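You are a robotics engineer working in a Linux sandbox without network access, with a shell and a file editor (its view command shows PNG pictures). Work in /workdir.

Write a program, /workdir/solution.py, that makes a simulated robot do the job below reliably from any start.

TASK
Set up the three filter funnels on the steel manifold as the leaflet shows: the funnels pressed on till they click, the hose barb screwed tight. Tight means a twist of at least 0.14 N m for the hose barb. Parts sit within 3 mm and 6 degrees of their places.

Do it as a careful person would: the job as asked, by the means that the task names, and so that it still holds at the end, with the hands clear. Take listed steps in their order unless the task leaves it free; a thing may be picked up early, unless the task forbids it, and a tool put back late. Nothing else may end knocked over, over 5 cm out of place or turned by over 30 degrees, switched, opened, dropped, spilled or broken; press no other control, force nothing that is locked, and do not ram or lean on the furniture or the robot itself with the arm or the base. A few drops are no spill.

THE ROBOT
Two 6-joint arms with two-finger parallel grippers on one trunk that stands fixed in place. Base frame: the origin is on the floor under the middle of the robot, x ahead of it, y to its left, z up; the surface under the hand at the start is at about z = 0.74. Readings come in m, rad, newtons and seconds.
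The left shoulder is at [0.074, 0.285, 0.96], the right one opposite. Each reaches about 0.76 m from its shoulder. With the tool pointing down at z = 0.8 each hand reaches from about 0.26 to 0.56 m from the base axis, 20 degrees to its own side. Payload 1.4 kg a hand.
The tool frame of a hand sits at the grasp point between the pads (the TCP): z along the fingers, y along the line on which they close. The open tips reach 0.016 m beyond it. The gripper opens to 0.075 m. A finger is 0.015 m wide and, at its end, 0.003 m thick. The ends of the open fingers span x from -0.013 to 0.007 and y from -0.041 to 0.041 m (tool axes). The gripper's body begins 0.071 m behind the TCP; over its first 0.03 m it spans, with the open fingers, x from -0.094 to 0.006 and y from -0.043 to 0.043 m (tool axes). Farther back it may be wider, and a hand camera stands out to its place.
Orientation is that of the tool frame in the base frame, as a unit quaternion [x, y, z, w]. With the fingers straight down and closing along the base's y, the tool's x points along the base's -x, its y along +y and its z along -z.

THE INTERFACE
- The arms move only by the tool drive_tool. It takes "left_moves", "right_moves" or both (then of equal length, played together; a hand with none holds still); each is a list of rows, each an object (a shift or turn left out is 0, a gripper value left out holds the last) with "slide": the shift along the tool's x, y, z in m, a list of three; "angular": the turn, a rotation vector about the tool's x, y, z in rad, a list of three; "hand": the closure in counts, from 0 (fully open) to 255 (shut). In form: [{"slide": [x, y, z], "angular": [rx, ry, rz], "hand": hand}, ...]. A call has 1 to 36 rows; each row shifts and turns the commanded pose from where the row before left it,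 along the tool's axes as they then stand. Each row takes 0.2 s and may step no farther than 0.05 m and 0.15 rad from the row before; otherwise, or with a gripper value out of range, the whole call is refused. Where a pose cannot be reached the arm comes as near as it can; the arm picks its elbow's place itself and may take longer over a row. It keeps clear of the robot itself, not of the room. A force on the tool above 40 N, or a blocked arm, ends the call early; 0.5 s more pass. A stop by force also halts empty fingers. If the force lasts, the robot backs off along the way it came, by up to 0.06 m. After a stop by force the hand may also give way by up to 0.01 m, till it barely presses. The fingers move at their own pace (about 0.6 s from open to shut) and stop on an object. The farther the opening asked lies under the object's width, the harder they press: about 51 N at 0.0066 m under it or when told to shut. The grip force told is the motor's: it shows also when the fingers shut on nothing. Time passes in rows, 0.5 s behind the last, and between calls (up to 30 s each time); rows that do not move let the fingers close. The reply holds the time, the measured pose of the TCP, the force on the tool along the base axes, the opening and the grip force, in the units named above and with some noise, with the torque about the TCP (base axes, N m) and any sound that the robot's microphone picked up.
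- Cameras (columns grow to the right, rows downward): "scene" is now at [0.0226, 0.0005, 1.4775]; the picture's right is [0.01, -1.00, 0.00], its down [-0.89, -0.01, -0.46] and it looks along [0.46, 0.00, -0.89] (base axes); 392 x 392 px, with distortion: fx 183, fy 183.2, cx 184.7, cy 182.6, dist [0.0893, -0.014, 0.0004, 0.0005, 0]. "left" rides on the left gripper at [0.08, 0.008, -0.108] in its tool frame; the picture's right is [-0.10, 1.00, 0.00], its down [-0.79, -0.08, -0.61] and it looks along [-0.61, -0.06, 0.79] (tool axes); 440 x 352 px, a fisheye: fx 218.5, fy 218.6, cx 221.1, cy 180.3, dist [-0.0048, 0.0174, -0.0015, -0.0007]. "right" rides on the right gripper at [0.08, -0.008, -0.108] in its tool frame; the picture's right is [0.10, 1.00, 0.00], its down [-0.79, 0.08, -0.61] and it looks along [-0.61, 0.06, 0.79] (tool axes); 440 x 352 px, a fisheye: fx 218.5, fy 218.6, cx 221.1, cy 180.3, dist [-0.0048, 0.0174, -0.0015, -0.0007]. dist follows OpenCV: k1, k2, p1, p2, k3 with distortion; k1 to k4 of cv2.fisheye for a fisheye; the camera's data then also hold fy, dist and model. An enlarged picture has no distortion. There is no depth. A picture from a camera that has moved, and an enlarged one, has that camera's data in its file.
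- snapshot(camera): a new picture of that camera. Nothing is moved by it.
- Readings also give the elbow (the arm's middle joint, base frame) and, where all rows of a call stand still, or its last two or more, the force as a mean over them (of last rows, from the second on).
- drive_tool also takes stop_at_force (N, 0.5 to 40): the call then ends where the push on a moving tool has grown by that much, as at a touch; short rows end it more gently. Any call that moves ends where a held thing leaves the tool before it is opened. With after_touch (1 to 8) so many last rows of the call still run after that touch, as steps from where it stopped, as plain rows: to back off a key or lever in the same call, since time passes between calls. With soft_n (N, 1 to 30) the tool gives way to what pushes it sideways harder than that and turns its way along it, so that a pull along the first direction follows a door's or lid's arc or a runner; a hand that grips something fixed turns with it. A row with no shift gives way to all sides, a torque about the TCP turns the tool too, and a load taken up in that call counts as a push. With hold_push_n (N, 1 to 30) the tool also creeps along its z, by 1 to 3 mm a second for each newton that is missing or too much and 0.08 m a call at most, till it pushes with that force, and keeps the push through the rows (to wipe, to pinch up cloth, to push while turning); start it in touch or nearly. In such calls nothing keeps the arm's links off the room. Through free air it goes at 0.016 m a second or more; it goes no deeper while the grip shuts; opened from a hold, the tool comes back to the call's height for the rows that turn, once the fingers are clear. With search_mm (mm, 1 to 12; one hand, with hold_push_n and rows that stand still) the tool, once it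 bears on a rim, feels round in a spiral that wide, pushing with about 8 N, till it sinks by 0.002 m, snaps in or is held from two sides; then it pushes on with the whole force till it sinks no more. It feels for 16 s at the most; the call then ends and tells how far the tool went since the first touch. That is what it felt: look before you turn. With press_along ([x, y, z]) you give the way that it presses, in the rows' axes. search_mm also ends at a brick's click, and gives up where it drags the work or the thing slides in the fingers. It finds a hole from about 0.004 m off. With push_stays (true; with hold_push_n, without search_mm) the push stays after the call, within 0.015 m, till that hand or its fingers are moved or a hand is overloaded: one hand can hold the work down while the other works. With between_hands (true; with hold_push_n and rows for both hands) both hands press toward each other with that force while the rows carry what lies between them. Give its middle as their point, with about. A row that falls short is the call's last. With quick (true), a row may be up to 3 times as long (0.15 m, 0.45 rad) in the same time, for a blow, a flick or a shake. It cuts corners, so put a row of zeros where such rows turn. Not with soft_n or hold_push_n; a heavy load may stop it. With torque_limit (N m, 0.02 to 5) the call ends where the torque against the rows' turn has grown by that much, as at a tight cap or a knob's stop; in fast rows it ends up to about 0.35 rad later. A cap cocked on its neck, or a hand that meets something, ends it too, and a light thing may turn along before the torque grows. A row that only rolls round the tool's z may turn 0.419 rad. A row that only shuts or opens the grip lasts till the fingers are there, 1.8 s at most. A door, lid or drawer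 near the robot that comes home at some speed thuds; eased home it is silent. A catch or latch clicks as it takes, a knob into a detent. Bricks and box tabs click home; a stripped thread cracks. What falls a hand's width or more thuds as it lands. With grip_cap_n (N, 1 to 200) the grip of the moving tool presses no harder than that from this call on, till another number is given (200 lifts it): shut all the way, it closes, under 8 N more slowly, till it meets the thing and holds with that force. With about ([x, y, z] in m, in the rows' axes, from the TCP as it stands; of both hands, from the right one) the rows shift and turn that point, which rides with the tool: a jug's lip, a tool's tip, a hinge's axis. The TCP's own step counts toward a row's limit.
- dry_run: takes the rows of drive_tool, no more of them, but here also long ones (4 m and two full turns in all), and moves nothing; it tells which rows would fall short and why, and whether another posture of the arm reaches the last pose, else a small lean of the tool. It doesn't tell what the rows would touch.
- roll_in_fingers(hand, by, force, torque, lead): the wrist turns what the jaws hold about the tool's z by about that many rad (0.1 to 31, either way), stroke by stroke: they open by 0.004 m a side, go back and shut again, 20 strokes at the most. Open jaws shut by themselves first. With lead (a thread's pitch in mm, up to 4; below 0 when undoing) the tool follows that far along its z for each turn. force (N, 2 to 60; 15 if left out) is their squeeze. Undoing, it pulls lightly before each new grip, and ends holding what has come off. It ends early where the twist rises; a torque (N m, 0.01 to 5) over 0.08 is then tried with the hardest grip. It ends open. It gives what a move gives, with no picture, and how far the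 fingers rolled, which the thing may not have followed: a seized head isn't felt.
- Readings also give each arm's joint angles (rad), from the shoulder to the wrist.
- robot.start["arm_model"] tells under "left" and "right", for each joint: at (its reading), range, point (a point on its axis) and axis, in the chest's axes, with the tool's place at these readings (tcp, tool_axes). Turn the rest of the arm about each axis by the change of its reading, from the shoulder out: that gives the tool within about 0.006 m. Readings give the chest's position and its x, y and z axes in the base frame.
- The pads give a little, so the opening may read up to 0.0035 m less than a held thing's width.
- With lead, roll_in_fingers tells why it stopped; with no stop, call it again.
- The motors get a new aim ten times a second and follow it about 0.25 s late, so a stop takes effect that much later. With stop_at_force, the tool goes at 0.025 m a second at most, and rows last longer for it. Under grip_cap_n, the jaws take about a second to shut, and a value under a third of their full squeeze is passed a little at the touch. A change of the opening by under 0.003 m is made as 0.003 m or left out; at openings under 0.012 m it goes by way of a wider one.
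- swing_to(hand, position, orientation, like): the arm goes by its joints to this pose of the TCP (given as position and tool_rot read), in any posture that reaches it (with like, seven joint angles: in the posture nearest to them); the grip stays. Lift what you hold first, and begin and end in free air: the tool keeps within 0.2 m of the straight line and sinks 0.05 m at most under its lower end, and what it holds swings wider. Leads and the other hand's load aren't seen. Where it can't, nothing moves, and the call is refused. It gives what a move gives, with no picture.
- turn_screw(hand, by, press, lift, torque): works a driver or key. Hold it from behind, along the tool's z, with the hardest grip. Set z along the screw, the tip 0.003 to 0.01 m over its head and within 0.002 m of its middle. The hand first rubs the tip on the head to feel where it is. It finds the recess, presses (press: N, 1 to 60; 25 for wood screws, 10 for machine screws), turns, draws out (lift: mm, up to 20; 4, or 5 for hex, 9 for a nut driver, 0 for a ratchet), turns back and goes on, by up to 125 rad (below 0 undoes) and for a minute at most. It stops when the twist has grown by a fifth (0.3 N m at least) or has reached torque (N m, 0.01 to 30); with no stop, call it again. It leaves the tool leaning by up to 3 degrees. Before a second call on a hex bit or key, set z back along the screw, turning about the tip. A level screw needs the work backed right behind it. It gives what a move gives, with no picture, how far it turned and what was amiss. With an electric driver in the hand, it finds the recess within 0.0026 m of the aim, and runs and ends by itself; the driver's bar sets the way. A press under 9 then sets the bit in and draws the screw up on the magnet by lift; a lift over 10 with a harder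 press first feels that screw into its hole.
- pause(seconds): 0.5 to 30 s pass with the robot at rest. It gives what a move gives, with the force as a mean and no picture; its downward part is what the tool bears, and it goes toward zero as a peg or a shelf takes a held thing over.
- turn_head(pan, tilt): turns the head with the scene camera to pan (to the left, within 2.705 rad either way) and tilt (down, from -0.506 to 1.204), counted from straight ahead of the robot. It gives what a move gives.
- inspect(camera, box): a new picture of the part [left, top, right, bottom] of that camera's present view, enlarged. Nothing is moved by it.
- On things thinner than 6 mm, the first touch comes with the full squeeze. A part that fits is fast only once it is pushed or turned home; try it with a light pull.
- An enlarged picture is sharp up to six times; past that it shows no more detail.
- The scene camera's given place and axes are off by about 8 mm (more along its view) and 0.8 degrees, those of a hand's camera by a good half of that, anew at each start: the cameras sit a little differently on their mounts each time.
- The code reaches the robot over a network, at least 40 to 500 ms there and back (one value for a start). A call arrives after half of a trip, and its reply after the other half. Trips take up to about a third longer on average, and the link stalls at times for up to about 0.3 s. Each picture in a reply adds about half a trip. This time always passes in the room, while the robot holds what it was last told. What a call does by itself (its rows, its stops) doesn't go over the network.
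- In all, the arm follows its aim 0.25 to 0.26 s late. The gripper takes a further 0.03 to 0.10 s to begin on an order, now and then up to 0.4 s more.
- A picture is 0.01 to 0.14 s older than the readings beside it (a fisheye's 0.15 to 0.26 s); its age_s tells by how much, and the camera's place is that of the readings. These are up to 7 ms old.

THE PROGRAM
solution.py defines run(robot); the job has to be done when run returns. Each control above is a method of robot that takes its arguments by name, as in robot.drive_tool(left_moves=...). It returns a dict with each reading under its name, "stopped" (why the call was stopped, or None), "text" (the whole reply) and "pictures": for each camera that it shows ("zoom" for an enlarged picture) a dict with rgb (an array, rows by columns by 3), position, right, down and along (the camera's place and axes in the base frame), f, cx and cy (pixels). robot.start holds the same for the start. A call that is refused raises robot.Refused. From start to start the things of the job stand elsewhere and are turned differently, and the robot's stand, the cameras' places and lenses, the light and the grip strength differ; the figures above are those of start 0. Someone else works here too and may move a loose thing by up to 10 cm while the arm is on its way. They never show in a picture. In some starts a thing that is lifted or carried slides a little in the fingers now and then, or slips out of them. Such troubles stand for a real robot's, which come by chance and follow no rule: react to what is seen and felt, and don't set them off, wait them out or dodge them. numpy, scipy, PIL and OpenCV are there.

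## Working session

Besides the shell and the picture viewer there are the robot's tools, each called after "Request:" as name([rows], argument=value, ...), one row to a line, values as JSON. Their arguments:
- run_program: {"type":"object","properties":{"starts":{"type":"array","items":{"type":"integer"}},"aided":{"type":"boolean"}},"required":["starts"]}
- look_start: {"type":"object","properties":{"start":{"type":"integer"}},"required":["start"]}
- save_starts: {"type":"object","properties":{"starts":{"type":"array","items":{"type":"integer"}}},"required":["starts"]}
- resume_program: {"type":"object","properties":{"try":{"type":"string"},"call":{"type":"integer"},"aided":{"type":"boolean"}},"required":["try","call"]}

Start 0 reads:
time: 0.0
left_position: [0.272, 0.0273, 0.984]
left_tool_rot: [0.002, 1.0, 0.0, 0.002]
left_ft_force: [-0.8, 0.7, 0.1]
left_moment: [0.01, 0.01, 0.0]
left_width: 0.0749
left_gripper_force: 0.1
left_joint angles: [0.819, 0.396, 0.0, 1.33, 1.412, 1.574, 0.815]
left_elbow: [0.143, 0.2108, 1.204]
right_position: [0.3567, -0.237, 0.9834]
right_tool_rot: [0.001, 1.0, 0.002, -0.001]
right_ft_force: [-0.3, -0.6, 0.0]
right_moment: [-0.01, 0.03, -0.04]
right_width: 0.0749
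right_gripper_force: 0.0
right_joint angles: [0.182, 0.286, 0.0, 1.484, 1.374, 1.567, 0.183]
right_elbow: [0.153, -0.283, 1.213]
chest position: [0.0001, -0.0001, 0.9599]
chest axes: [[1.0, -0.0004, 0.0], [0.0004, 1.0, 0.0], [0.0, 0.0, 1.0]]
head pan, tilt: [0.007, 1.091]
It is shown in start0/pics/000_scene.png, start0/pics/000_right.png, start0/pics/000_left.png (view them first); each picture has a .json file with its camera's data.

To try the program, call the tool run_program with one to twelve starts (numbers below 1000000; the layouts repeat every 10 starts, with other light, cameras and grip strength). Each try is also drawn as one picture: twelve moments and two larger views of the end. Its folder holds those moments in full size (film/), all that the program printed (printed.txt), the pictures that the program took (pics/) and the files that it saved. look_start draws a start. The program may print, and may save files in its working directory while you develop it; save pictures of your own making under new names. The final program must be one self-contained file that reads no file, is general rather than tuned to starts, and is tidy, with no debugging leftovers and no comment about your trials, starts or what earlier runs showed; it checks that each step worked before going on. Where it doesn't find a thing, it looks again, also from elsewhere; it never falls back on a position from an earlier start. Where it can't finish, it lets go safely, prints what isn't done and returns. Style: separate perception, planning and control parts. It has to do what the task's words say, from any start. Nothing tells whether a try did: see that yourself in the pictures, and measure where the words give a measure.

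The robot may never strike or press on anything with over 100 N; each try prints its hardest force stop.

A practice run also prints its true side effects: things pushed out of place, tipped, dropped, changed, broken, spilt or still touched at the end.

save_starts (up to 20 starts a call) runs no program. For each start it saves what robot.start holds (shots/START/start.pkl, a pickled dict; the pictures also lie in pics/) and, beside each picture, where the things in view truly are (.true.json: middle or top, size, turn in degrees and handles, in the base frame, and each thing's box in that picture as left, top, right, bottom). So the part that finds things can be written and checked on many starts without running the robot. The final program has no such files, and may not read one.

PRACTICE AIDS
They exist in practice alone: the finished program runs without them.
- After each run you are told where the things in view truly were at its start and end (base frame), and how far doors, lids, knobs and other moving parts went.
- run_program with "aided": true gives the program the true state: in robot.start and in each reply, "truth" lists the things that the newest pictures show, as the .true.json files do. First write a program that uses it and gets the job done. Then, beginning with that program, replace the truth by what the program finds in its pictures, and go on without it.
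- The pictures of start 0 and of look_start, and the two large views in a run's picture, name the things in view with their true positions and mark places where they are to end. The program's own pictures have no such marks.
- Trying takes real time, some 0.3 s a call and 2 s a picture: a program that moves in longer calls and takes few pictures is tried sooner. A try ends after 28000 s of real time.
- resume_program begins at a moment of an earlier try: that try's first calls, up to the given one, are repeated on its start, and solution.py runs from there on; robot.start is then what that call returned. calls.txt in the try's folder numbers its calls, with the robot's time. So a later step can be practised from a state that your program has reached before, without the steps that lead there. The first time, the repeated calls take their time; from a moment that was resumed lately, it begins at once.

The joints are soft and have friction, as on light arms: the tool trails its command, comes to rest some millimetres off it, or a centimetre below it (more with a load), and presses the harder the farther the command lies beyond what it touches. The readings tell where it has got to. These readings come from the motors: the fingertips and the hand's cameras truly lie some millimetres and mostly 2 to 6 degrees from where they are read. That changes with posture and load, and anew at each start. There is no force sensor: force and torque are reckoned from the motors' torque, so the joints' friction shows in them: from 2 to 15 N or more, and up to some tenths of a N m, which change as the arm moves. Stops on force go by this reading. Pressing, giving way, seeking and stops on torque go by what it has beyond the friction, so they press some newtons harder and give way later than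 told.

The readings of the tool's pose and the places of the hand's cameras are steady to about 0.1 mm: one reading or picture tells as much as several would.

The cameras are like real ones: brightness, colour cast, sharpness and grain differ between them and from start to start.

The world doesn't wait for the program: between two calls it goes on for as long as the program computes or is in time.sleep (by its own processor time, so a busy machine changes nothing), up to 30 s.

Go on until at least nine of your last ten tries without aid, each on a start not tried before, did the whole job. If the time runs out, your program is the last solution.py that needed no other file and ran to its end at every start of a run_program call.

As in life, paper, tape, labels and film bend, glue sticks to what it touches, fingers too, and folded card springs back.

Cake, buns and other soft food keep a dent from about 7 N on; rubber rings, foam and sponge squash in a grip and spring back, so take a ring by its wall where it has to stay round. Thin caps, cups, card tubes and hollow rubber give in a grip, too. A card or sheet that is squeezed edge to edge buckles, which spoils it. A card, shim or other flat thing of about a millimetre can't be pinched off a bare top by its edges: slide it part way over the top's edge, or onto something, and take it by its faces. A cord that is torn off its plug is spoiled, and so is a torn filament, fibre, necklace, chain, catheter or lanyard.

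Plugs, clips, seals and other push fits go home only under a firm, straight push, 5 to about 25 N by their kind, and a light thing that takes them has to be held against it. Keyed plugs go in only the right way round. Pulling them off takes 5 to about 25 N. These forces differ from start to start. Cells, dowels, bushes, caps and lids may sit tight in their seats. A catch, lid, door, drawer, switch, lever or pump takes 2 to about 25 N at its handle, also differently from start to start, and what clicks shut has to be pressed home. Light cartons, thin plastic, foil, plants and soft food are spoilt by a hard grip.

```bash
cd /workdir; ls -laR . | head -50; for f in start0/pics/*.json; do echo $f; cat $f; echo; done; nproc; free -g; python3 -c "import cv2, scipy, numpy; print(cv2.__version__, scipy.__version__, numpy.__version__)"; pip list 2>/dev/null
```

```text
.:
total 16
drwxr-xr-x  4 agent agent 4096 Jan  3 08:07 .
drwxr-xr-x 22 root  root  4096 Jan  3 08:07 ..
drwxr-xr-x  2 agent agent 4096 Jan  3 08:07 pics
drwxr-xr-x  3 agent agent 4096 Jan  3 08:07 start0

./pics:
total 8
drwxr-xr-x 2 agent agent 4096 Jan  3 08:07 .
drwxr-xr-x 4 agent agent 4096 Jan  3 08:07 ..

./start0:
total 12
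drwxr-xr-x 3 agent agent 4096 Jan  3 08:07 .
drwxr-xr-x 4 agent agent 4096 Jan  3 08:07 ..
drwxr-xr-x 2 agent agent 4096 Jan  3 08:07 pics

./start0/pics:
total 692
drwxr-xr-x 2 agent agent   4096 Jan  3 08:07 .
drwxr-xr-x 3 agent agent   4096 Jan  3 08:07 ..
-rw-r--r-- 1 agent agent    277 Jan  1  1970 000_left.json
-rw-r--r-- 1 agent agent 243825 Jan  1  1970 000_left.png
-rw-r--r-- 1 agent agent    275 Jan  1  1970 000_right.json
-rw-r--r-- 1 agent agent 223284 Jan  1  1970 000_right.png
-rw-r--r-- 1 agent agent    271 Jan  1  1970 000_scene.json
-rw-r--r-- 1 agent agent 215176 Jan  1  1970 000_scene.png
start0/pics/000_left.json
{"position": [0.1925, 0.0354, 1.0905], "right": [0.1025, 0.9947, 0.0007], "down": [0.7832, -0.0811, 0.6164], "along": [0.6132, -0.0626, -0.7874], "f": 218.5, "cx": 221.1, "cy": 180.3, "fy": 218.6, "dist": [-0.0048, 0.0174, -0.0015, -0.0007], "model": "fisheye", "age_s": 0.234}
start0/pics/000_right.json
{"position": [0.2779, -0.2459, 1.0926], "right": [-0.0949, 0.9955, 0.0028], "down": [0.7875, 0.0734, 0.612], "along": [0.6089, 0.0603, -0.7909], "f": 218.5, "cx": 221.1, "cy": 180.3, "fy": 218.6, "dist": [-0.0048, 0.0174, -0.0015, -0.0007], "model": "fisheye", "age_s": 0.17}
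start0/pics/000_scene.json
{"position": [0.0226, 0.0005, 1.4775], "right": [0.006, -1.0, 0.0], "down": [-0.8868, -0.0053, -0.4622], "along": [0.4622, 0.0028, -0.8868], "f": 183.0, "cx": 184.7, "cy": 182.6, "fy": 183.2, "dist": [0.0893, -0.014, 0.0004, 0.0005, 0], "model": "radial", "age_s": 0.025}
2
               total        used        free      shared  buff/cache   available
Mem:               3           0           3           0           0           3
Swap:              0           0           0
4.12.0 1.16.1 2.3.5
```

View /workdir/start0/pics/000_scene.png

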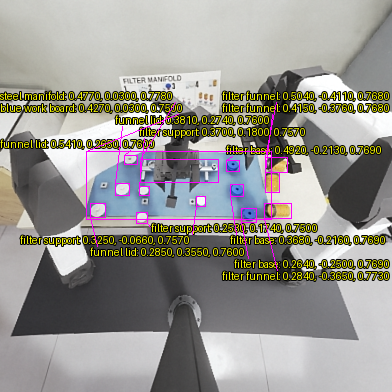

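View /workdir/start0/pics/000_right.png

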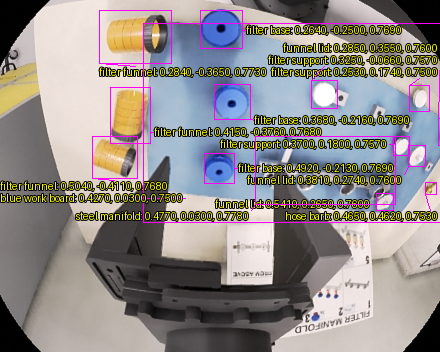

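View /workdir/start0/pics/000_left.png

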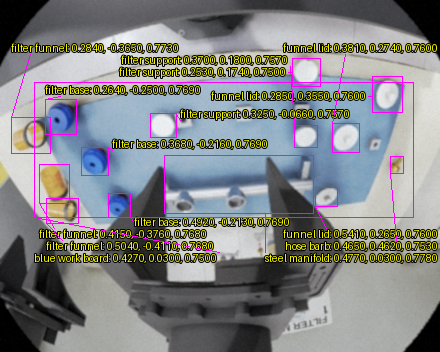

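Request:
save_starts(starts=[0,1,2,3,4,5,6,7,8,9,10,11,12,13,14,15,16,17,18,19])

```text
shots/0: start.pkl, pics/000_scene.true.json, pics/000_right.true.json, pics/000_left.true.json
shots/1: start.pkl, pics/000_scene.true.json, pics/000_right.true.json, pics/000_left.true.json
shots/2: start.pkl, pics/000_scene.true.json, pics/000_right.true.json, pics/000_left.true.json
shots/3: start.pkl, pics/000_scene.true.json, pics/000_right.true.json, pics/000_left.true.json
shots/4: start.pkl, pics/000_scene.true.json, pics/000_right.true.json, pics/000_left.true.json
shots/5: start.pkl, pics/000_scene.true.json, pics/000_right.true.json, pics/000_left.true.json
shots/6: start.pkl, pics/000_scene.true.json, pics/000_right.true.json, pics/000_left.true.json
shots/7: start.pkl, pics/000_scene.true.json, pics/000_right.true.json, pics/000_left.true.json
shots/8: start.pkl, pics/000_scene.true.json, pics/000_right.true.json, pics/000_left.true.json
shots/9: start.pkl, pics/000_scene.true.json, pics/000_right.true.json, pics/000_left.true.json
shots/10: start.pkl, pics/000_scene.true.json, pics/000_right.true.json, pics/000_left.true.json
shots/11: start.pkl, pics/000_scene.true.json, pics/000_right.true.json, pics/000_left.true.json
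shots/12: start.pkl, pics/000_scene.true.json, pics/000_right.true.json, pics/000_left.true.json
shots/13: start.pkl, pics/000_scene.true.json, pics/000_right.true.json, pics/000_left.true.json
shots/14: start.pkl, pics/000_scene.true.json, pics/000_right.true.json, pics/000_left.true.json
shots/15: start.pkl, pics/000_scene.true.json, pics/000_right.true.json, pics/000_left.true.json
shots/16: start.pkl, pics/000_scene.true.json, pics/000_right.true.json, pics/000_left.true.json
shots/17: start.pkl, pics/000_scene.true.json, pics/000_right.true.json, pics/000_left.true.json
shots/18: start.pkl, pics/000_scene.true.json, pics/000_right.true.json, pics/000_left.true.json
shots/19: start.pkl, pics/000_scene.true.json, pics/000_right.true.json, pics/000_left.true.json
```

Request:
look_start(start=1)

```text
time: 0.0
left_position: [0.2736, 0.0101, 0.9844]
left_tool_rot: [0.002, 1.0, -0.001, 0.003]
left_ft_force: [0.9, 0.9, -0.5]
left_moment: [-0.01, -0.01, 0.01]
left_width: 0.075
left_gripper_force: 0.1
left_joint angles: [0.845, 0.454, 0.0, 1.246, 1.435, 1.573, 0.841]
left_elbow: [0.1501, 0.1979, 1.197]
right_position: [0.2958, -0.3494, 0.9835]
right_tool_rot: [-0.003, 1.0, 0.003, -0.008]
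right_ft_force: [0.4, 0.4, 0.1]
right_moment: [0.0, -0.02, -0.03]
right_width: 0.075
right_gripper_force: 0.1
right_joint angles: [-0.175, 0.061, 0.0, 1.752, 1.346, 1.569, -0.182]
right_elbow: [0.0951, -0.3061, 1.2242]
chest position: [0.0002, -0.0, 0.96]
chest axes: [[1.0, -0.0004, 0.0], [0.0004, 1.0, 0.0], [0.0, 0.0, 1.0]]
head pan, tilt: [-0.243, 1.091]
pictures: runs/002_start1/pics/000_scene.png, runs/002_start1/pics/000_right.png, runs/002_start1/pics/000_left.png
```

```bash
cd /workdir; cat shots/0/pics/000_scene.true.json; echo; cat shots/0/pics/000_left.true.json; echo; python3 -c "
import pickle
d=pickle.load(open('shots/0/start.pkl','rb'))
for k,v in d.items():
    if k=='pictures':
        for c,p in v.items(): print(c,{a:(b if a!='rgb' else b.shape) for a,b in p.items()})
    else: print(k,repr(v))
"; ls -R runs
```

```text
{"time_s": 0.0, "things": [{"name": "filter base", "centre": [0.492, -0.213, 0.769], "size": [0.054, 0.054, 0.043], "yaw": -90.0, "tilt": 0, "foot_top_z": [0.748, 0.791], "box": [226, 160, 239, 171]}, {"name": "filter support", "centre": [0.253, 0.174, 0.75], "size": [0.04, 0.04, 0.019], "yaw": -9.0, "tilt": 0, "foot_top_z": [0.74, 0.759], "box": [136, 212, 147, 223]}, {"name": "funnel lid", "centre": [0.541, 0.265, 0.76], "size": [0.057, 0.057, 0.025], "yaw": 136.0, "tilt": 0, "foot_top_z": [0.748, 0.773], "box": [124, 155, 137, 164]}, {"name": "filter base", "centre": [0.368, -0.216, 0.769], "size": [0.054, 0.054, 0.043], "yaw": 66.0, "tilt": 0, "foot_top_z": [0.748, 0.791], "box": [230, 184, 243, 196]}, {"name": "filter support", "centre": [0.325, -0.066, 0.757], "size": [0.04, 0.04, 0.019], "yaw": -177.0, "tilt": 0, "foot_top_z": [0.748, 0.767], "box": [196, 196, 205, 206]}, {"name": "funnel lid", "centre": [0.285, 0.355, 0.76], "size":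 [0.057, 0.057, 0.025], "yaw": 65.0, "tilt": 0, "foot_top_z": [0.748, 0.773], "box": [90, 203, 105, 217]}, {"name": "filter base", "centre": [0.264, -0.25, 0.769], "size": [0.054, 0.054, 0.043], "yaw": 64.0, "tilt": 0, "foot_top_z": [0.748, 0.791], "box": [241, 208, 256, 222]}, {"name": "filter support", "centre": [0.37, 0.18, 0.757], "size": [0.04, 0.04, 0.019], "yaw": 91.0, "tilt": 0, "foot_top_z": [0.748, 0.767], "box": [139, 186, 149, 195]}, {"name": "funnel lid", "centre": [0.381, 0.274, 0.76], "size": [0.057, 0.057, 0.025], "yaw": 131.0, "tilt": 0, "foot_top_z": [0.748, 0.773], "box": [115, 183, 129, 195]}, {"name": "filter funnel", "centre": [0.415, -0.376, 0.768], "size": [0.056, 0.056, 0.07], "yaw": 171.0, "tilt": 91, "foot_top_z": [0.739, 0.796], "box": [265, 172, 279, 192]}, {"name": "filter funnel", "centre": [0.504, -0.411, 0.768], "size": [0.056, 0.056, 0.07], "yaw": -106.0, "tilt": 91, "foot_top_z": [0.739, 0.796], "box": [265, 157, 287, 172]}, {"name": "filter funnel", "centre": [0.284, -0.365, 0.773], "size": [0.056, 0.056, 0.07], "yaw": -85.0, "tilt": 100, "foot_top_z": [0.739, 0.807], "box": [264, 203, 291, 218]}, {"name": "hose barb", "centre": [0.465, 0.462, 0.753], "size": [0.026, 0.026, 0.048], "yaw": -106.0, "tilt": 90, "foot_top_z": [0.737, 0.768]}, {"name": "blue work board", "centre": [0.427, 0.03, 0.75], "size": [0.76, 0.33, 0.021], "yaw": -90.0, "tilt": 0, "foot_top_z": [0.74, 0.761], "box": [86, 151, 271, 219]}, {"name": "steel manifold", "centre": [0.477, 0.03, 0.778], "size": [0.35, 0.11, 0.06], "yaw": -90.0, "tilt": 0, "foot_top_z": [0.748, 0.808], "box": [140, 159, 218, 182]}]}
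{"time_s": 0.0, "things": [{"name": "filter base", "centre": [0.492, -0.213, 0.769], "size": [0.054, 0.054, 0.043], "yaw": -90.0, "tilt": 0, "foot_top_z": [0.748, 0.791], "box": [108, 193, 130, 217]}, {"name": "filter support", "centre": [0.253, 0.174, 0.75], "size": [0.04, 0.04, 0.019], "yaw": -9.0, "tilt": 0, "foot_top_z": [0.74, 0.759], "box": [292, 58, 320, 86]}, {"name": "funnel lid", "centre": [0.541, 0.265, 0.76], "size": [0.057, 0.057, 0.025], "yaw": 136.0, "tilt": 0, "foot_top_z": [0.748, 0.773], "box": [315, 187, 337, 206]}, {"name": "filter base", "centre": [0.368, -0.216, 0.769], "size": [0.054, 0.054, 0.043], "yaw": 66.0, "tilt": 0, "foot_top_z": [0.748, 0.791], "box": [81, 147, 108, 175]}, {"name": "filter support", "centre": [0.325, -0.066, 0.757], "size": [0.04, 0.04, 0.019], "yaw": -177.0, "tilt": 0, "foot_top_z": [0.748, 0.767], "box": [150, 113, 176, 137]}, {"name": "funnel lid", "centre": [0.285, 0.355, 0.76], "size": [0.057, 0.057, 0.025], "yaw": 65.0, "tilt": 0, "foot_top_z": [0.748, 0.773], "box": [372, 76, 402, 112]}, {"name": "filter base", "centre": [0.264, -0.25, 0.769], "size": [0.054, 0.054, 0.043], "yaw": 64.0, "tilt": 0, "foot_top_z": [0.748, 0.791], "box": [45, 99, 76, 134]}, {"name": "filter support", "centre": [0.37, 0.18, 0.757], "size": [0.04, 0.04, 0.019], "yaw": 91.0, "tilt": 0, "foot_top_z": [0.748, 0.767], "box": [294, 125, 317, 147]}, {"name": "funnel lid", "centre": [0.381, 0.274, 0.76], "size": [0.057, 0.057, 0.025], "yaw": 131.0, "tilt": 0, "foot_top_z": [0.748, 0.773], "box": [332, 123, 359, 152]}, {"name": "filter funnel", "centre": [0.415, -0.376, 0.768], "size": [0.056, 0.056, 0.07], "yaw": 171.0, "tilt": 91, "foot_top_z": [0.739, 0.796], "box": [39, 164, 69, 203]}, {"name": "filter funnel", "centre": [0.504, -0.411, 0.768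], "size": [0.056, 0.056, 0.07], "yaw": -106.0, "tilt": 91, "foot_top_z": [0.739, 0.796], "box": [46, 198, 78, 223]}, {"name": "filter funnel", "centre": [0.284, -0.365, 0.773], "size": [0.056, 0.056, 0.07], "yaw": -85.0, "tilt": 100, "foot_top_z": [0.739, 0.807], "box": [11, 117, 50, 153]}, {"name": "hose barb", "centre": [0.465, 0.462, 0.753], "size": [0.026, 0.026, 0.048], "yaw": -106.0, "tilt": 90, "foot_top_z": [0.737, 0.768], "box": [390, 156, 403, 173]}, {"name": "blue work board", "centre": [0.427, 0.03, 0.75], "size": [0.76, 0.33, 0.021], "yaw": -90.0, "tilt": 0, "foot_top_z": [0.74, 0.761], "box": [34, 82, 413, 217]}, {"name": "steel manifold", "centre": [0.477, 0.03, 0.778], "size": [0.35, 0.11, 0.06], "yaw": -90.0, "tilt": 0, "foot_top_z": [0.748, 0.808], "box": [164, 155, 313, 213]}]}
stopped None
text 'time: 0.0\nleft_position: [0.272, 0.0273, 0.984]\nleft_tool_rot: [0.002, 1.0, 0.0, 0.002]\nleft_ft_force: [-0.8, 0.7, 0.1]\nleft_moment: [0.01, 0.01, 0.0]\nleft_width: 0.0749\nleft_gripper_force: 0.1\nleft_joint angles: [0.819, 0.396, 0.0, 1.33, 1.412, 1.574, 0.815]\nleft_elbow: [0.143, 0.2108, 1.204]\nright_position: [0.3567, -0.237, 0.9834]\nright_tool_rot: [0.001, 1.0, 0.002, -0.001]\nright_ft_force: [-0.3, -0.6, 0.0]\nright_moment: [-0.01, 0.03, -0.04]\nright_width: 0.0749\nright_gripper_force: 0.0\nright_joint angles: [0.182, 0.286, 0.0, 1.484, 1.374, 1.567, 0.183]\nright_elbow: [0.153, -0.283, 1.213]\nchest position: [0.0001, -0.0001, 0.9599]\nchest axes: [[1.0, -0.0004, 0.0], [0.0004, 1.0, 0.0], [0.0, 0.0, 1.0]]\nhead pan, tilt: [0.007, 1.091]'
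time 0.0
left_position [0.272, 0.0273, 0.984]
left_tool_rot [0.002, 1.0, 0.0, 0.002]
left_ft_force [-0.8, 0.7, 0.1]
left_moment [0.01, 0.01, 0.0]
left_width 0.0749
left_gripper_force 0.1
left_joint angles [0.819, 0.396, 0.0, 1.33, 1.412, 1.574, 0.815]
left_elbow [0.143, 0.2108, 1.204]
right_position [0.3567, -0.237, 0.9834]
right_tool_rot [0.001, 1.0, 0.002, -0.001]
right_ft_force [-0.3, -0.6, 0.0]
right_moment [-0.01, 0.03, -0.04]
right_width 0.0749
right_gripper_force 0.0
right_joint angles [0.182, 0.286, 0.0, 1.484, 1.374, 1.567, 0.183]
right_elbow [0.153, -0.283, 1.213]
chest position [0.0001, -0.0001, 0.9599]
chest axes [[1.0, -0.0004, 0.0], [0.0004, 1.0, 0.0], [0.0, 0.0, 1.0]]
head pan, tilt [0.007, 1.091]
scene {'position': array([2.2600e-02, 5.0000e-04, 1.4775e+00]), 'right': array([ 0.006, -1.   ,  0.   ]), 'down': array([-0.8868, -0.0053, -0.4622]), 'along': array([ 0.4622,  0.0028, -0.8868]), 'f': 183.0, 'cx': 184.7, 'cy': 182.6, 'fy': 183.2, 'dist': array([ 0.0893, -0.014 ,  0.0004,  0.0005,  0.    ]), 'model': 'radial', 'age_s': 0.025, 'rgb': (392, 392, 3)}
right {'position': array([ 0.2779, -0.2459,  1.0926]), 'right': array([-0.0949,  0.9955,  0.0028]), 'down': array([0.7875, 0.0734, 0.612 ]), 'along': array([ 0.6089,  0.0603, -0.7909]), 'f': 218.5, 'cx': 221.1, 'cy': 180.3, 'fy': 218.6, 'dist': array([-0.0048,  0.0174, -0.0015, -0.0007]), 'model': 'fisheye', 'age_s': 0.17, 'rgb': (352, 440, 3)}
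left {'position': array([0.1925, 0.0354, 1.0905]), 'right': array([1.025e-01, 9.947e-01, 7.000e-04]), 'down': array([ 0.7832, -0.0811,  0.6164]), 'along': array([ 0.6132, -0.0626, -0.7874]), 'f': 218.5, 'cx': 221.1, 'cy': 180.3, 'fy': 218.6, 'dist': array([-0.0048,  0.0174, -0.0015, -0.0007]), 'model': 'fisheye', 'age_s': 0.234, 'rgb': (352, 440, 3)}
arm_model {'left': {'at': [0.81856, 0.39654, 0.0, 1.33046, 1.41145, 1.57446, 0.81507], 'range': [[-2.58309, 3.01942], [-1.53589, 2.05949], [0.0, 0.0], [0.03491, 3.05433], [-1.53589, 1.53589], [0.03491, 3.10669], [-2.05949, 2.05949]], 'point': [[0.06, 0.3, -0.0409], [0.0736, 0.2854, 0.0], [0.0736, 0.2854, 0.0], [0.1433, 0.2109, 0.2435], [0.315, 0.0274, 0.2647], [0.3422, -0.0016, 0.1908], [0.3154, 0.0272, 0.1554]], 'axis': [[0.0, 0.0, -1.0], [0.7302, 0.6832, 0.0], [0.0, 0.0, 0.0], [0.7302, 0.6832, 0.0], [0.7302, 0.6832, 0.0], [0.6832, -0.7302, 0.0033], [-0.0049, -0.0001, 1.0]], 'slides': [False, False, False, False, False, False, False], 'tcp': [0.272, 0.0274, 0.0242], 'tool_axes': [[-1.0, 0.0036, -0.0049], [0.0036, 1.0, 0.0001], [0.0049, 0.0001, -1.0]]}, 'right': {'at': [0.18134, 0.28676, 0.0, 1.48283, 1.3727, 1.568, 0.18256], 'range': [[-2.58309, 3.01942], [-1.53589, 2.05949], [0.0, 0.0], [0.03491, 3.05433], [-1.53589, 1.53589], [0.03491, 3.10669], [-2.05949, 2.05949]], 'point': [[0.06, -0.3, -0.0409], [0.0797, -0.2964, 0.0], [0.0797, -0.2964, 0.0], [0.1531, -0.2829, 0.2532], [0.401, -0.2374, 0.2637], [0.4398, -0.2304, 0.1897], [0.4009, -0.2374, 0.1544]], 'axis': [[0.0, 0.0, 1.0], [-0.1804, 0.9836, 0.0], [0.0, 0.0, 0.0], [-0.1804, 0.9836, 0.0], [-0.1804, 0.9836, 0.0], [-0.9836, -0.1804, 0.0006], [-0.0011, 0.0027, -1.0]], 'slides': [False, False, False, False, False, False, False], 'tcp': [0.3568, -0.237, 0.0234], 'tool_axes':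 [[-1.0, 0.0012, 0.0011], [0.0012, 1.0, 0.0027], [-0.0011, 0.0027, -1.0]]}}
runs:
002_start1

runs/002_start1:
pics

runs/002_start1/pics:
000_left.json
000_left.png
000_right.json
000_right.png
000_scene.json
000_scene.png
```

```bash
cd /workdir; mkdir -p tmp; python3 -c "
import pickle, numpy as np, cv2
ims=[]
for s in range(10):
    d=pickle.load(open(f'shots/{s}/start.pkl','rb'))
    im=d['pictures']['scene']['rgb'][50:270,20:380]
    im=cv2.resize(im,None,fx=2,fy=2,interpolation=cv2.INTER_CUBIC)
    ims.append(im)
cv2.imwrite('tmp/a.png',np.vstack([np.hstack(ims[i:i+2]) for i in (0,2,4)])[:,:,::-1])
cv2.imwrite('tmp/b.png',np.vstack([np.hstack(ims[i:i+2]) for i in (6,8)])[:,:,::-1])
"
```

```text
(no output)
```

View /workdir/tmp/a.png

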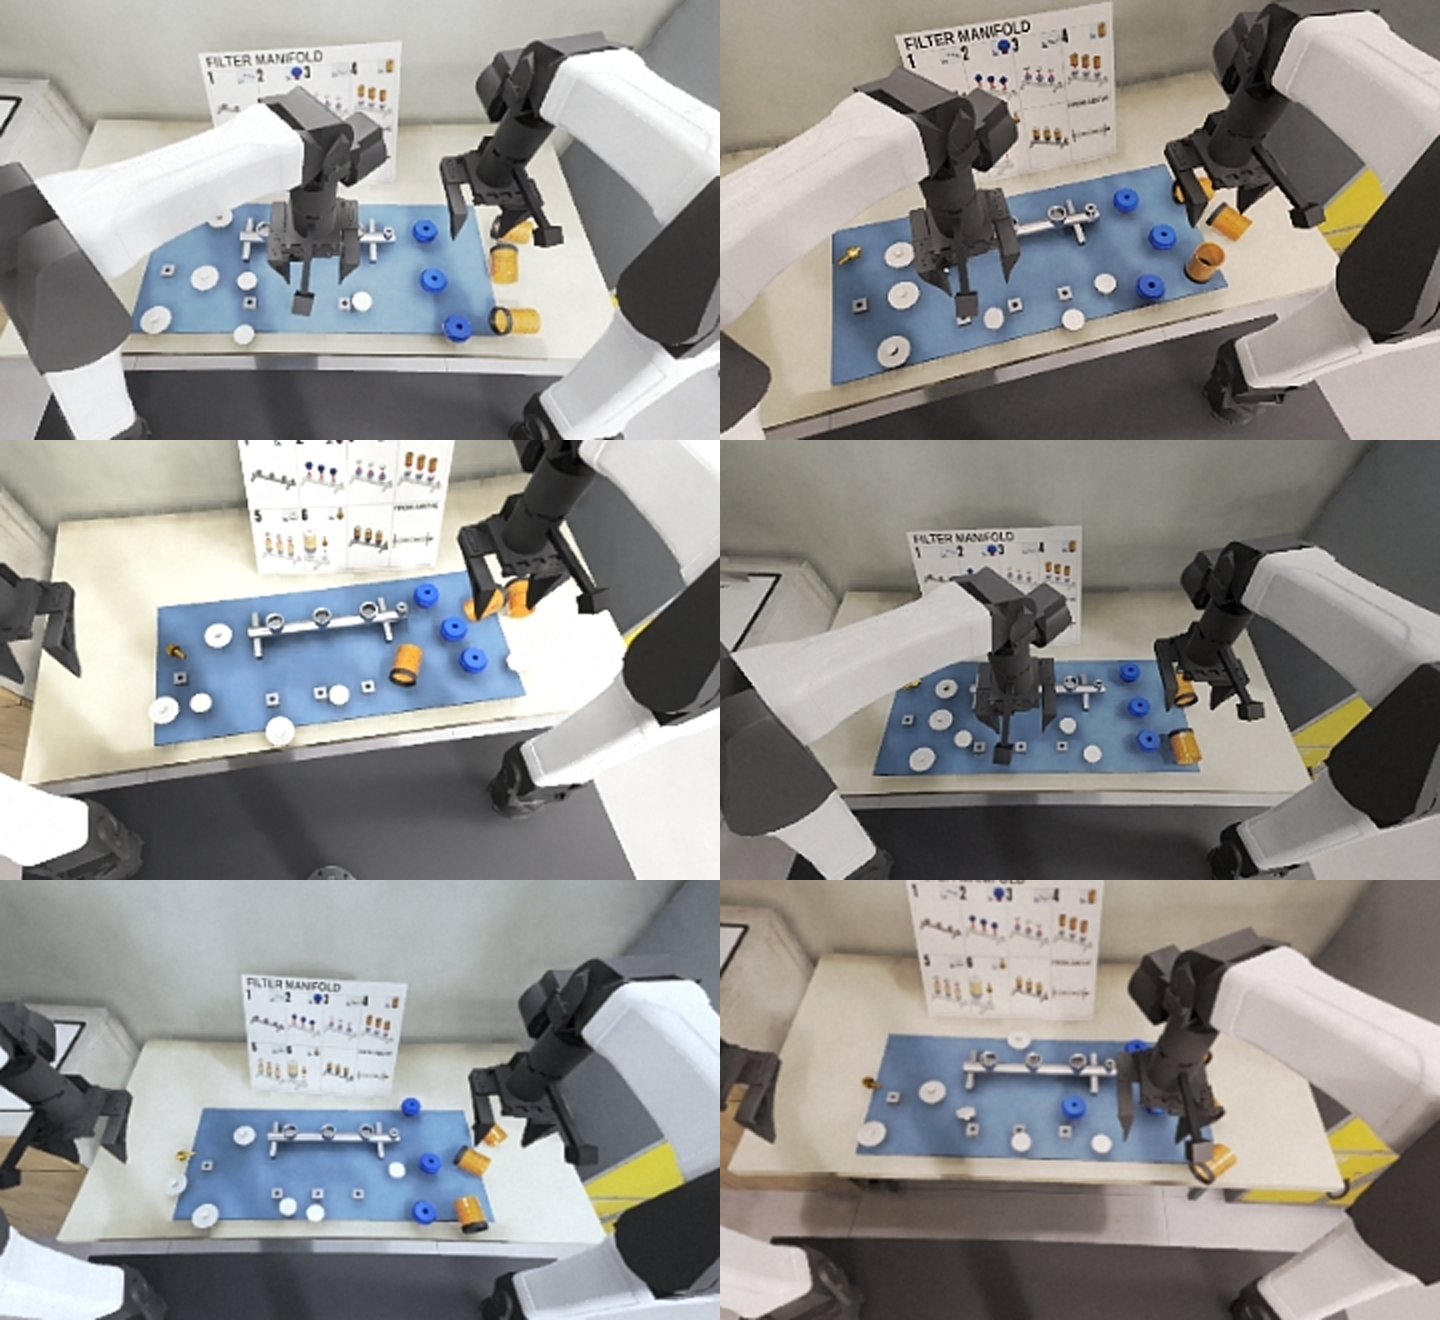

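View /workdir/tmp/b.png

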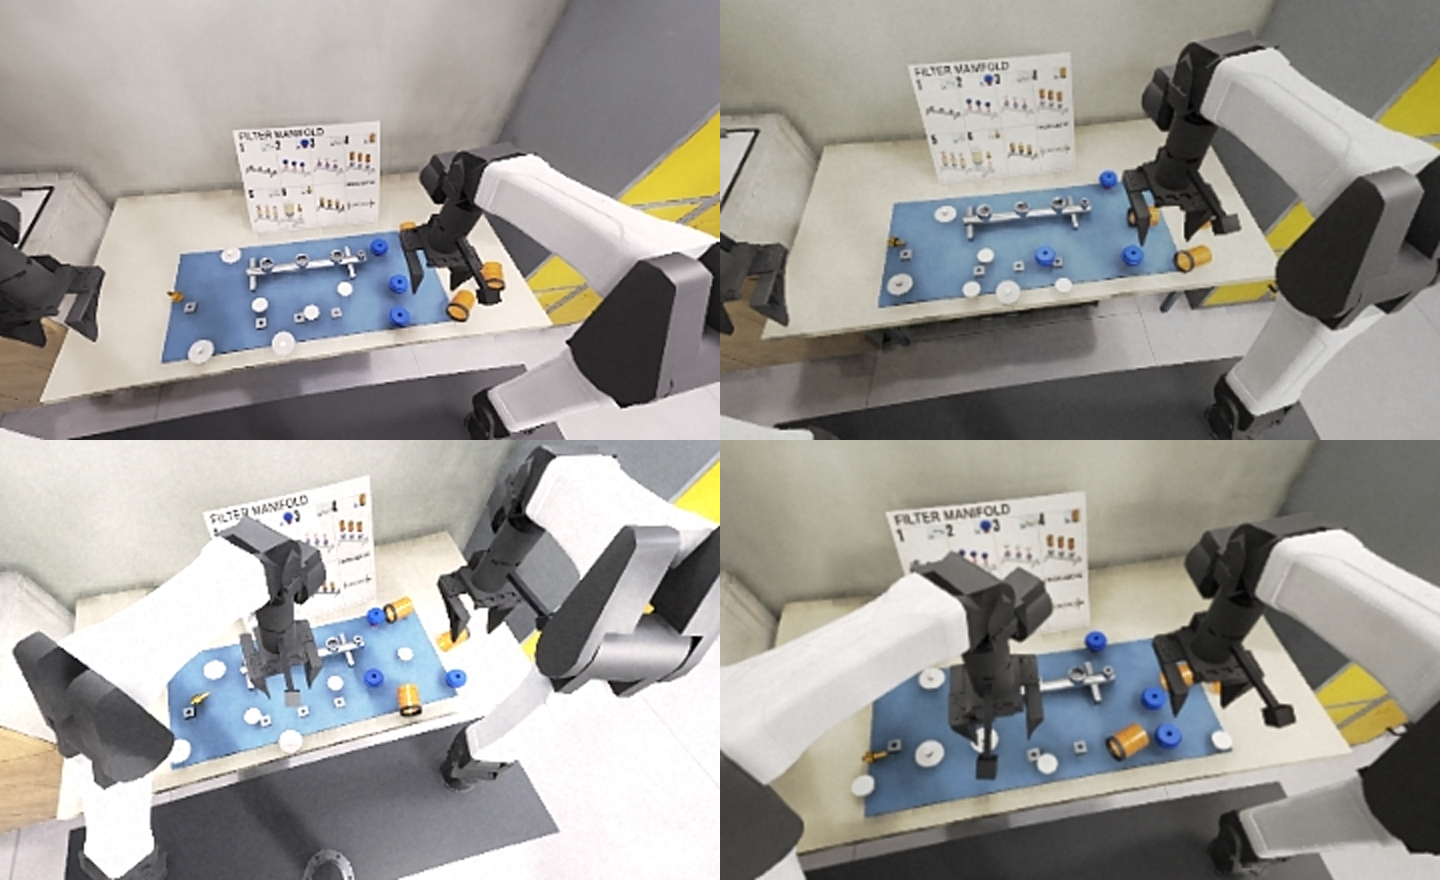

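```bash
cd /workdir; python3 -c "
import json,glob,pickle
for s in list(range(10))+[10,11]:
    d=pickle.load(open(f'shots/{s}/start.pkl','rb'))
    print('== start',s,d['left_position'],d['right_position'],d['head pan, tilt'],d['chest position'])
    T={}
    for f in glob.glob(f'shots/{s}/pics/*.true.json'):
        for t in json.load(open(f))['things']:
            T[(t['name'],tuple(t['centre']))]=t
    for k in sorted(T):
        t=T[k]; print('  ',t['name'][-8:],t['centre'],t['yaw'],t['tilt'],t['foot_top_z'], {a:b for a,b in t.items() if a not in ('name','centre','yaw','tilt','foot_top_z','size','box')} or '')
"
cat > solution.py <<'E'
import numpy as np, cv2
def run(robot):
    for i,b in enumerate([[135,92,228,162],[138,100,182,130],[180,100,224,134],[140,126,184,160],[178,128,222,162],[148,165,190,195],[186,165,228,195],[95,170,150,230],[215,150,280,230],[150,195,210,228]]):
        r=robot.inspect(camera='scene',box=b)
        p=r['pictures']['zoom']
        print({a:(b if a!='rgb' else b.shape) for a,b in p.items()}, r.keys())
E
```

```text
== start 0 [0.272, 0.0273, 0.984] [0.3567, -0.237, 0.9834] [0.007, 1.091] [0.0001, -0.0001, 0.9599]
   rk board [0.427, 0.03, 0.75] -90.0 0 [0.74, 0.761] 
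   ter base [0.264, -0.25, 0.769] 64.0 0 [0.748, 0.791] 
   ter base [0.368, -0.216, 0.769] 66.0 0 [0.748, 0.791] 
   ter base [0.492, -0.213, 0.769] -90.0 0 [0.748, 0.791] 
   r funnel [0.284, -0.365, 0.773] -85.0 100 [0.739, 0.807] 
   r funnel [0.415, -0.376, 0.768] 171.0 91 [0.739, 0.796] 
   r funnel [0.504, -0.411, 0.768] -106.0 91 [0.739, 0.796] 
    support [0.253, 0.174, 0.75] -9.0 0 [0.74, 0.759] 
    support [0.325, -0.066, 0.757] -177.0 0 [0.748, 0.767] 
    support [0.37, 0.18, 0.757] 91.0 0 [0.748, 0.767] 
   nnel lid [0.285, 0.355, 0.76] 65.0 0 [0.748, 0.773] 
   nnel lid [0.381, 0.274, 0.76] 131.0 0 [0.748, 0.773] 
   nnel lid [0.541, 0.265, 0.76] 136.0 0 [0.748, 0.773] 
   ose barb [0.465, 0.462, 0.753] -106.0 90 [0.737, 0.768] 
   manifold [0.477, 0.03, 0.778] -90.0 0 [0.748, 0.808] 
== start 1 [0.2736, 0.0101, 0.9844] [0.2958, -0.3494, 0.9835] [-0.243, 1.091] [0.0002, -0.0, 0.96]
   rk board [0.427, -0.07, 0.75] -90.0 0 [0.74, 0.761] 
   ter base [0.284, -0.288, 0.769] 99.0 0 [0.748, 0.791] 
   ter base [0.384, -0.353, 0.769] -103.0 0 [0.748, 0.791] 
   ter base [0.492, -0.313, 0.769] -90.0 0 [0.748, 0.791] 
   r funnel [0.306, -0.405, 0.783] -90.0 0 [0.748, 0.818] 
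   r funnel [0.389, -0.503, 0.768] -151.0 91 [0.739, 0.796] 
   r funnel [0.482, -0.463, 0.773] -91.0 101 [0.739, 0.807] 
    support [0.263, -0.13, 0.757] -89.0 0 [0.748, 0.767] 
    support [0.305, 0.011, 0.758] -116.0 35 [0.734, 0.782] 
    support [0.32, -0.212, 0.757] 44.0 0 [0.748, 0.767] 
   nnel lid [0.291, 0.2, 0.76] -36.0 0 [0.748, 0.773] 
   nnel lid [0.399, 0.175, 0.76] -90.0 0 [0.748, 0.773] 
   nnel lid [0.492, 0.175, 0.76] -90.0 0 [0.748, 0.773] 
   ose barb [0.512, 0.27, 0.761] -147.0 90 [0.745, 0.776] 
   manifold [0.477, -0.07, 0.778] -90.0 0 [0.748, 0.808] 
== start 2 [0.3111, 0.3617, 0.9814] [0.3134, -0.3112, 1.0044] [-0.152, 1.185] [-0.0001, 0.0, 0.96]
   rk board [0.427, -0.07, 0.75] -90.0 0 [0.74, 0.761] 
   ter base [0.341, -0.351, 0.769] -157.0 0 [0.748, 0.791] 
   ter base [0.42, -0.33, 0.769] 5.0 0 [0.748, 0.791] 
   ter base [0.514, -0.293, 0.769] 15.0 0 [0.748, 0.791] 
   r funnel [0.35, -0.214, 0.776] -25.0 91 [0.747, 0.804] 
   r funnel [0.476, -0.417, 0.776] 116.0 91 [0.747, 0.804] 
   r funnel [0.483, -0.498, 0.768] 171.0 91 [0.739, 0.796] 
    support [0.31, -0.067, 0.757] 108.0 0 [0.748, 0.767] 
    support [0.33, -0.444, 0.757] -161.0 0 [0.748, 0.767] 
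    support [0.332, 0.213, 0.757] 170.0 0 [0.748, 0.767] 
   nnel lid [0.251, 0.061, 0.758] 81.0 16 [0.737, 0.779] 
   nnel lid [0.331, 0.289, 0.76] 138.0 0 [0.748, 0.773] 
   nnel lid [0.492, 0.175, 0.76] -90.0 0 [0.748, 0.773] 
   ose barb [0.46, 0.263, 0.761] -124.0 90 [0.748, 0.774] 
   manifold [0.477, -0.07, 0.778] -90.0 0 [0.748, 0.808] 
== start 3 [0.267, 0.0577, 0.9843] [0.3069, -0.2483, 0.9837] [-0.014, 1.061] [0.0001, 0.0, 0.9601]
   rk board [0.427, 0.03, 0.75] -90.0 0 [0.74, 0.761] 
   ter base [0.326, -0.232, 0.769] 175.0 0 [0.748, 0.791] 
   ter base [0.419, -0.225, 0.769] 16.0 0 [0.748, 0.791] 
   ter base [0.525, -0.216, 0.769] 91.0 0 [0.748, 0.791] 
   r funnel [0.314, -0.317, 0.776] -175.0 91 [0.747, 0.804] 
   r funnel [0.466, -0.343, 0.776] 6.0 91 [0.747, 0.804] 
   r funnel [0.542, -0.394, 0.767] -168.0 91 [0.734, 0.801] 
    support [0.3, -0.101, 0.757] -142.0 0 [0.748, 0.767] 
    support [0.342, 0.21, 0.757] 179.0 0 [0.748, 0.767] 
    support [0.376, -0.046, 0.757] -4.0 0 [0.748, 0.767] 
   nnel lid [0.295, 0.301, 0.76] -166.0 0 [0.748, 0.773] 
   nnel lid [0.399, 0.275, 0.76] -90.0 0 [0.748, 0.773] 
   nnel lid [0.492, 0.275, 0.76] -90.0 0 [0.748, 0.773] 
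   ose barb [0.504, 0.366, 0.761] 134.0 90 [0.748, 0.774] 
   manifold [0.477, 0.03, 0.778] -90.0 0 [0.748, 0.808] 
== start 4 [0.3012, 0.3961, 0.9823] [0.3123, -0.2978, 1.0301] [0.003, 1.033] [-0.0, 0.0002, 0.96]
   rk board [0.427, -0.02, 0.75] -90.0 0 [0.74, 0.761] 
   ter base [0.27, -0.228, 0.769] -110.0 0 [0.748, 0.791] 
   ter base [0.399, -0.263, 0.769] -90.0 0 [0.748, 0.791] 
   ter base [0.579, -0.238, 0.769] -3.0 0 [0.748, 0.791] 
   r funnel [0.268, -0.334, 0.775] -80.0 90 [0.747, 0.803] 
   r funnel [0.409, -0.369, 0.776] -121.0 91 [0.747, 0.804] 
   r funnel [0.503, -0.441, 0.768] -153.0 91 [0.739, 0.796] 
    support [0.271, 0.024, 0.757] 82.0 0 [0.748, 0.767] 
    support [0.287, 0.09, 0.757] -77.0 0 [0.748, 0.767] 
    support [0.386, -0.181, 0.757] -101.0 0 [0.748, 0.767] 
   nnel lid [0.267, 0.282, 0.76] 30.0 0 [0.748, 0.773] 
   nnel lid [0.348, 0.372, 0.758] -2.0 15 [0.738, 0.777] 
   nnel lid [0.492, 0.225, 0.76] -90.0 0 [0.748, 0.773] 
   ose barb [0.432, 0.37, 0.753] 19.0 90 [0.735, 0.771] 
   manifold [0.477, -0.02, 0.778] -90.0 0 [0.748, 0.808] 
== start 5 [0.2776, 0.4397, 0.9826] [0.2957, -0.1526, 0.9835] [0.031, 1.098] [-0.0001, 0.0, 0.96]
   rk board [0.527, 0.03, 0.75] -90.0 0 [0.74, 0.761] 
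   ter base [0.472, -0.048, 0.769] 175.0 0 [0.748, 0.791] 
   ter base [0.491, -0.226, 0.769] 24.0 0 [0.748, 0.791] 
   ter base [0.635, -0.194, 0.769] -159.0 0 [0.748, 0.791] 
   r funnel [0.349, -0.327, 0.773] 129.0 82 [0.74, 0.805] 
   r funnel [0.485, -0.331, 0.776] 23.0 91 [0.747, 0.804] 
   r funnel [0.634, -0.328, 0.776] 26.0 91 [0.747, 0.804] 
    support [0.391, 0.063, 0.758] -137.0 5 [0.746, 0.77] 
    support [0.392, -0.107, 0.757] 95.0 0 [0.748, 0.767] 
    support [0.458, 0.188, 0.758] 52.0 35 [0.734, 0.782] 
   nnel lid [0.405, 0.382, 0.76] 81.0 0 [0.748, 0.773] 
   nnel lid [0.517, 0.273, 0.76] -96.0 0 [0.748, 0.773] 
   nnel lid [0.681, 0.086, 0.76] 176.0 0 [0.748, 0.773] 
   ose barb [0.535, 0.413, 0.753] 158.0 89 [0.735, 0.771] 
   manifold [0.577, 0.03, 0.778] -90.0 0 [0.748, 0.808] 
== start 6 [0.2949, 0.4056, 0.9822] [0.297, -0.2585, 0.9833] [-0.127, 0.97] [-0.0, -0.0, 0.9603]
   rk board [0.477, -0.02, 0.75] -90.0 0 [0.74, 0.761] 
   ter base [0.33, -0.238, 0.769] -170.0 0 [0.748, 0.791] 
   ter base [0.425, -0.265, 0.769] -98.0 0 [0.748, 0.791] 
   ter base [0.559, -0.242, 0.769] 100.0 0 [0.748, 0.791] 
   r funnel [0.34, -0.411, 0.773] -37.0 100 [0.738, 0.807] 
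   r funnel [0.416, -0.534, 0.768] 71.0 91 [0.728, 0.808] 
   r funnel [0.593, -0.346, 0.776] -10.0 91 [0.747, 0.804] 
    support [0.38, -0.014, 0.757] 179.0 0 [0.748, 0.767] 
    support [0.423, 0.122, 0.757] -107.0 0 [0.748, 0.767] 
    support [0.438, -0.115, 0.757] -4.0 0 [0.748, 0.767] 
   nnel lid [0.308, 0.066, 0.76] 93.0 22 [0.737, 0.783] 
   nnel lid [0.321, 0.265, 0.76] -15.0 0 [0.748, 0.773] 
   nnel lid [0.61, 0.207, 0.76] -65.0 0 [0.748, 0.773] 
   ose barb [0.487, 0.348, 0.761] 4.0 90 [0.748, 0.774] 
   manifold [0.527, -0.02, 0.778] -90.0 0 [0.748, 0.808] 
== start 7 [0.2851, 0.4245, 0.9801] [0.3309, -0.2323, 1.0261] [-0.131, 1.031] [0.0, -0.0001, 0.9599]
   rk board [0.577, -0.02, 0.75] -90.0 0 [0.74, 0.761] 
   ter base [0.453, -0.268, 0.769] 45.0 0 [0.748, 0.791] 
   ter base [0.482, -0.05, 0.769] -51.0 0 [0.748, 0.791] 
   ter base [0.724, -0.267, 0.769] 157.0 0 [0.748, 0.791] 
   r funnel [0.427, -0.413, 0.773] -33.0 100 [0.735, 0.81] 
   r funnel [0.567, -0.49, 0.768] -112.0 91 [0.728, 0.808] 
   r funnel [0.573, -0.328, 0.776] -2.0 91 [0.736, 0.816] 
    support [0.403, -0.085, 0.75] -43.0 0 [0.74, 0.759] 
    support [0.419, 0.138, 0.757] -90.0 0 [0.748, 0.767] 
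    support [0.512, 0.101, 0.757] 162.0 0 [0.748, 0.767] 
   nnel lid [0.403, 0.052, 0.758] -112.0 17 [0.736, 0.781] 
   nnel lid [0.461, 0.311, 0.76] -91.0 0 [0.748, 0.773] 
   nnel lid [0.673, 0.209, 0.76] 15.0 0 [0.748, 0.773] 
   ose barb [0.588, 0.33, 0.761] 160.0 90 [0.745, 0.776] 
   manifold [0.627, -0.02, 0.778] -90.0 0 [0.748, 0.808] 
== start 8 [0.274, -0.0277, 0.984] [0.3015, -0.3993, 0.9836] [-0.26, 1.141] [-0.0002, 0.0002, 0.96]
   rk board [0.427, -0.07, 0.75] -90.0 0 [0.74, 0.761] 
   ter base [0.299, -0.447, 0.769] 25.0 0 [0.748, 0.791] 
   ter base [0.358, -0.236, 0.769] -4.0 0 [0.748, 0.791] 
   ter base [0.556, -0.309, 0.769] -21.0 0 [0.748, 0.791] 
   r funnel [0.272, -0.304, 0.775] 78.0 90 [0.742, 0.808] 
   r funnel [0.429, -0.502, 0.768] -161.0 91 [0.737, 0.798] 
   r funnel [0.562, -0.382, 0.776] 14.0 91 [0.744, 0.807] 
    support [0.341, 0.099, 0.758] 2.0 6 [0.746, 0.77] 
    support [0.379, -0.134, 0.757] 97.0 0 [0.748, 0.767] 
    support [0.416, -0.353, 0.757] 66.0 0 [0.748, 0.767] 
   nnel lid [0.25, 0.019, 0.758] -73.0 15 [0.736, 0.779] 
   nnel lid [0.301, 0.288, 0.76] 180.0 0 [0.748, 0.773] 
   nnel lid [0.511, 0.179, 0.76] -127.0 0 [0.748, 0.773] 
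   ose barb [0.431, 0.223, 0.761] -158.0 90 [0.745, 0.776] 
   manifold [0.477, -0.07, 0.778] -90.0 0 [0.748, 0.808] 
== start 9 [0.272, 0.024, 0.9841] [0.266, -0.2907, 0.9831] [-0.175, 1.056] [0.0, 0.0001, 0.9602]
   rk board [0.427, -0.07, 0.75] -90.0 0 [0.74, 0.761] 
   ter base [0.306, -0.313, 0.769] -90.0 0 [0.748, 0.791] 
   ter base [0.399, -0.313, 0.769] -90.0 0 [0.748, 0.791] 
   ter base [0.582, -0.227, 0.769] 179.0 0 [0.748, 0.791] 
   r funnel [0.309, -0.226, 0.776] -69.0 91 [0.747, 0.804] 
   r funnel [0.434, -0.497, 0.768] 159.0 91 [0.739, 0.796] 
   r funnel [0.448, -0.394, 0.776] 95.0 91 [0.747, 0.804] 
    support [0.284, -0.426, 0.757] 60.0 0 [0.748, 0.767] 
    support [0.296, -0.054, 0.758] -108.0 6 [0.746, 0.77] 
    support [0.319, 0.309, 0.757] -144.0 0 [0.748, 0.767] 
   nnel lid [0.366, 0.185, 0.76] 35.0 0 [0.748, 0.773] 
   nnel lid [0.377, 0.069, 0.76] -94.0 0 [0.748, 0.773] 
   nnel lid [0.558, 0.176, 0.76] 47.0 0 [0.748, 0.773] 
   ose barb [0.378, 0.292, 0.761] -80.0 90 [0.748, 0.774] 
   manifold [0.477, -0.07, 0.778] -90.0 0 [0.748, 0.808] 
== start 10 [0.2646, 0.0656, 0.984] [0.3367, -0.2049, 0.9836] [0.021, 1.089] [0.0, 0.0001, 0.9601]
   rk board [0.427, 0.03, 0.75] -90.0 0 [0.74, 0.761] 
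   ter base [0.264, -0.25, 0.769] 64.0 0 [0.748, 0.791] 
   ter base [0.368, -0.216, 0.769] 66.0 0 [0.748, 0.791] 
   ter base [0.492, -0.213, 0.769] -90.0 0 [0.748, 0.791] 
   r funnel [0.284, -0.365, 0.773] -85.0 100 [0.739, 0.807] 
   r funnel [0.415, -0.376, 0.768] 171.0 91 [0.739, 0.796] 
   r funnel [0.504, -0.411, 0.768] -106.0 91 [0.739, 0.796] 
    support [0.253, 0.174, 0.75] -9.0 0 [0.74, 0.759] 
    support [0.325, -0.066, 0.757] -177.0 0 [0.748, 0.767] 
    support [0.37, 0.18, 0.757] 91.0 0 [0.748, 0.767] 
   nnel lid [0.285, 0.355, 0.76] 65.0 0 [0.748, 0.773] 
   nnel lid [0.381, 0.274, 0.76] 131.0 0 [0.748, 0.773] 
   nnel lid [0.541, 0.265, 0.76] 136.0 0 [0.748, 0.773] 
   ose barb [0.465, 0.462, 0.753] -106.0 90 [0.737, 0.768] 
   manifold [0.477, 0.03, 0.778] -90.0 0 [0.748, 0.808] 
== start 11 [0.2722, -0.0053, 0.9849] [0.2505, -0.3001, 0.9832] [-0.241, 1.094] [0.0001, 0.0, 0.96]
   rk board [0.427, -0.07, 0.75] -90.0 0 [0.74, 0.761] 
   ter base [0.284, -0.288, 0.769] 99.0 0 [0.748, 0.791] 
   ter base [0.384, -0.353, 0.769] -103.0 0 [0.748, 0.791] 
   ter base [0.492, -0.313, 0.769] -90.0 0 [0.748, 0.791] 
   r funnel [0.306, -0.405, 0.783] -90.0 0 [0.748, 0.818] 
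   r funnel [0.389, -0.503, 0.768] -151.0 91 [0.739, 0.796] 
   r funnel [0.482, -0.463, 0.773] -91.0 101 [0.739, 0.807] 
    support [0.263, -0.13, 0.757] -89.0 0 [0.748, 0.767] 
    support [0.305, 0.011, 0.758] -116.0 35 [0.734, 0.782] 
    support [0.32, -0.212, 0.757] 45.0 0 [0.748, 0.767] 
   nnel lid [0.291, 0.2, 0.76] -36.0 0 [0.748, 0.773] 
   nnel lid [0.399, 0.175, 0.76] -90.0 0 [0.748, 0.773] 
   nnel lid [0.492, 0.175, 0.76] -90.0 0 [0.748, 0.773] 
   ose barb [0.512, 0.27, 0.761] -147.0 90 [0.745, 0.776] 
   manifold [0.477, -0.07, 0.778] -90.0 0 [0.748, 0.808] 
```

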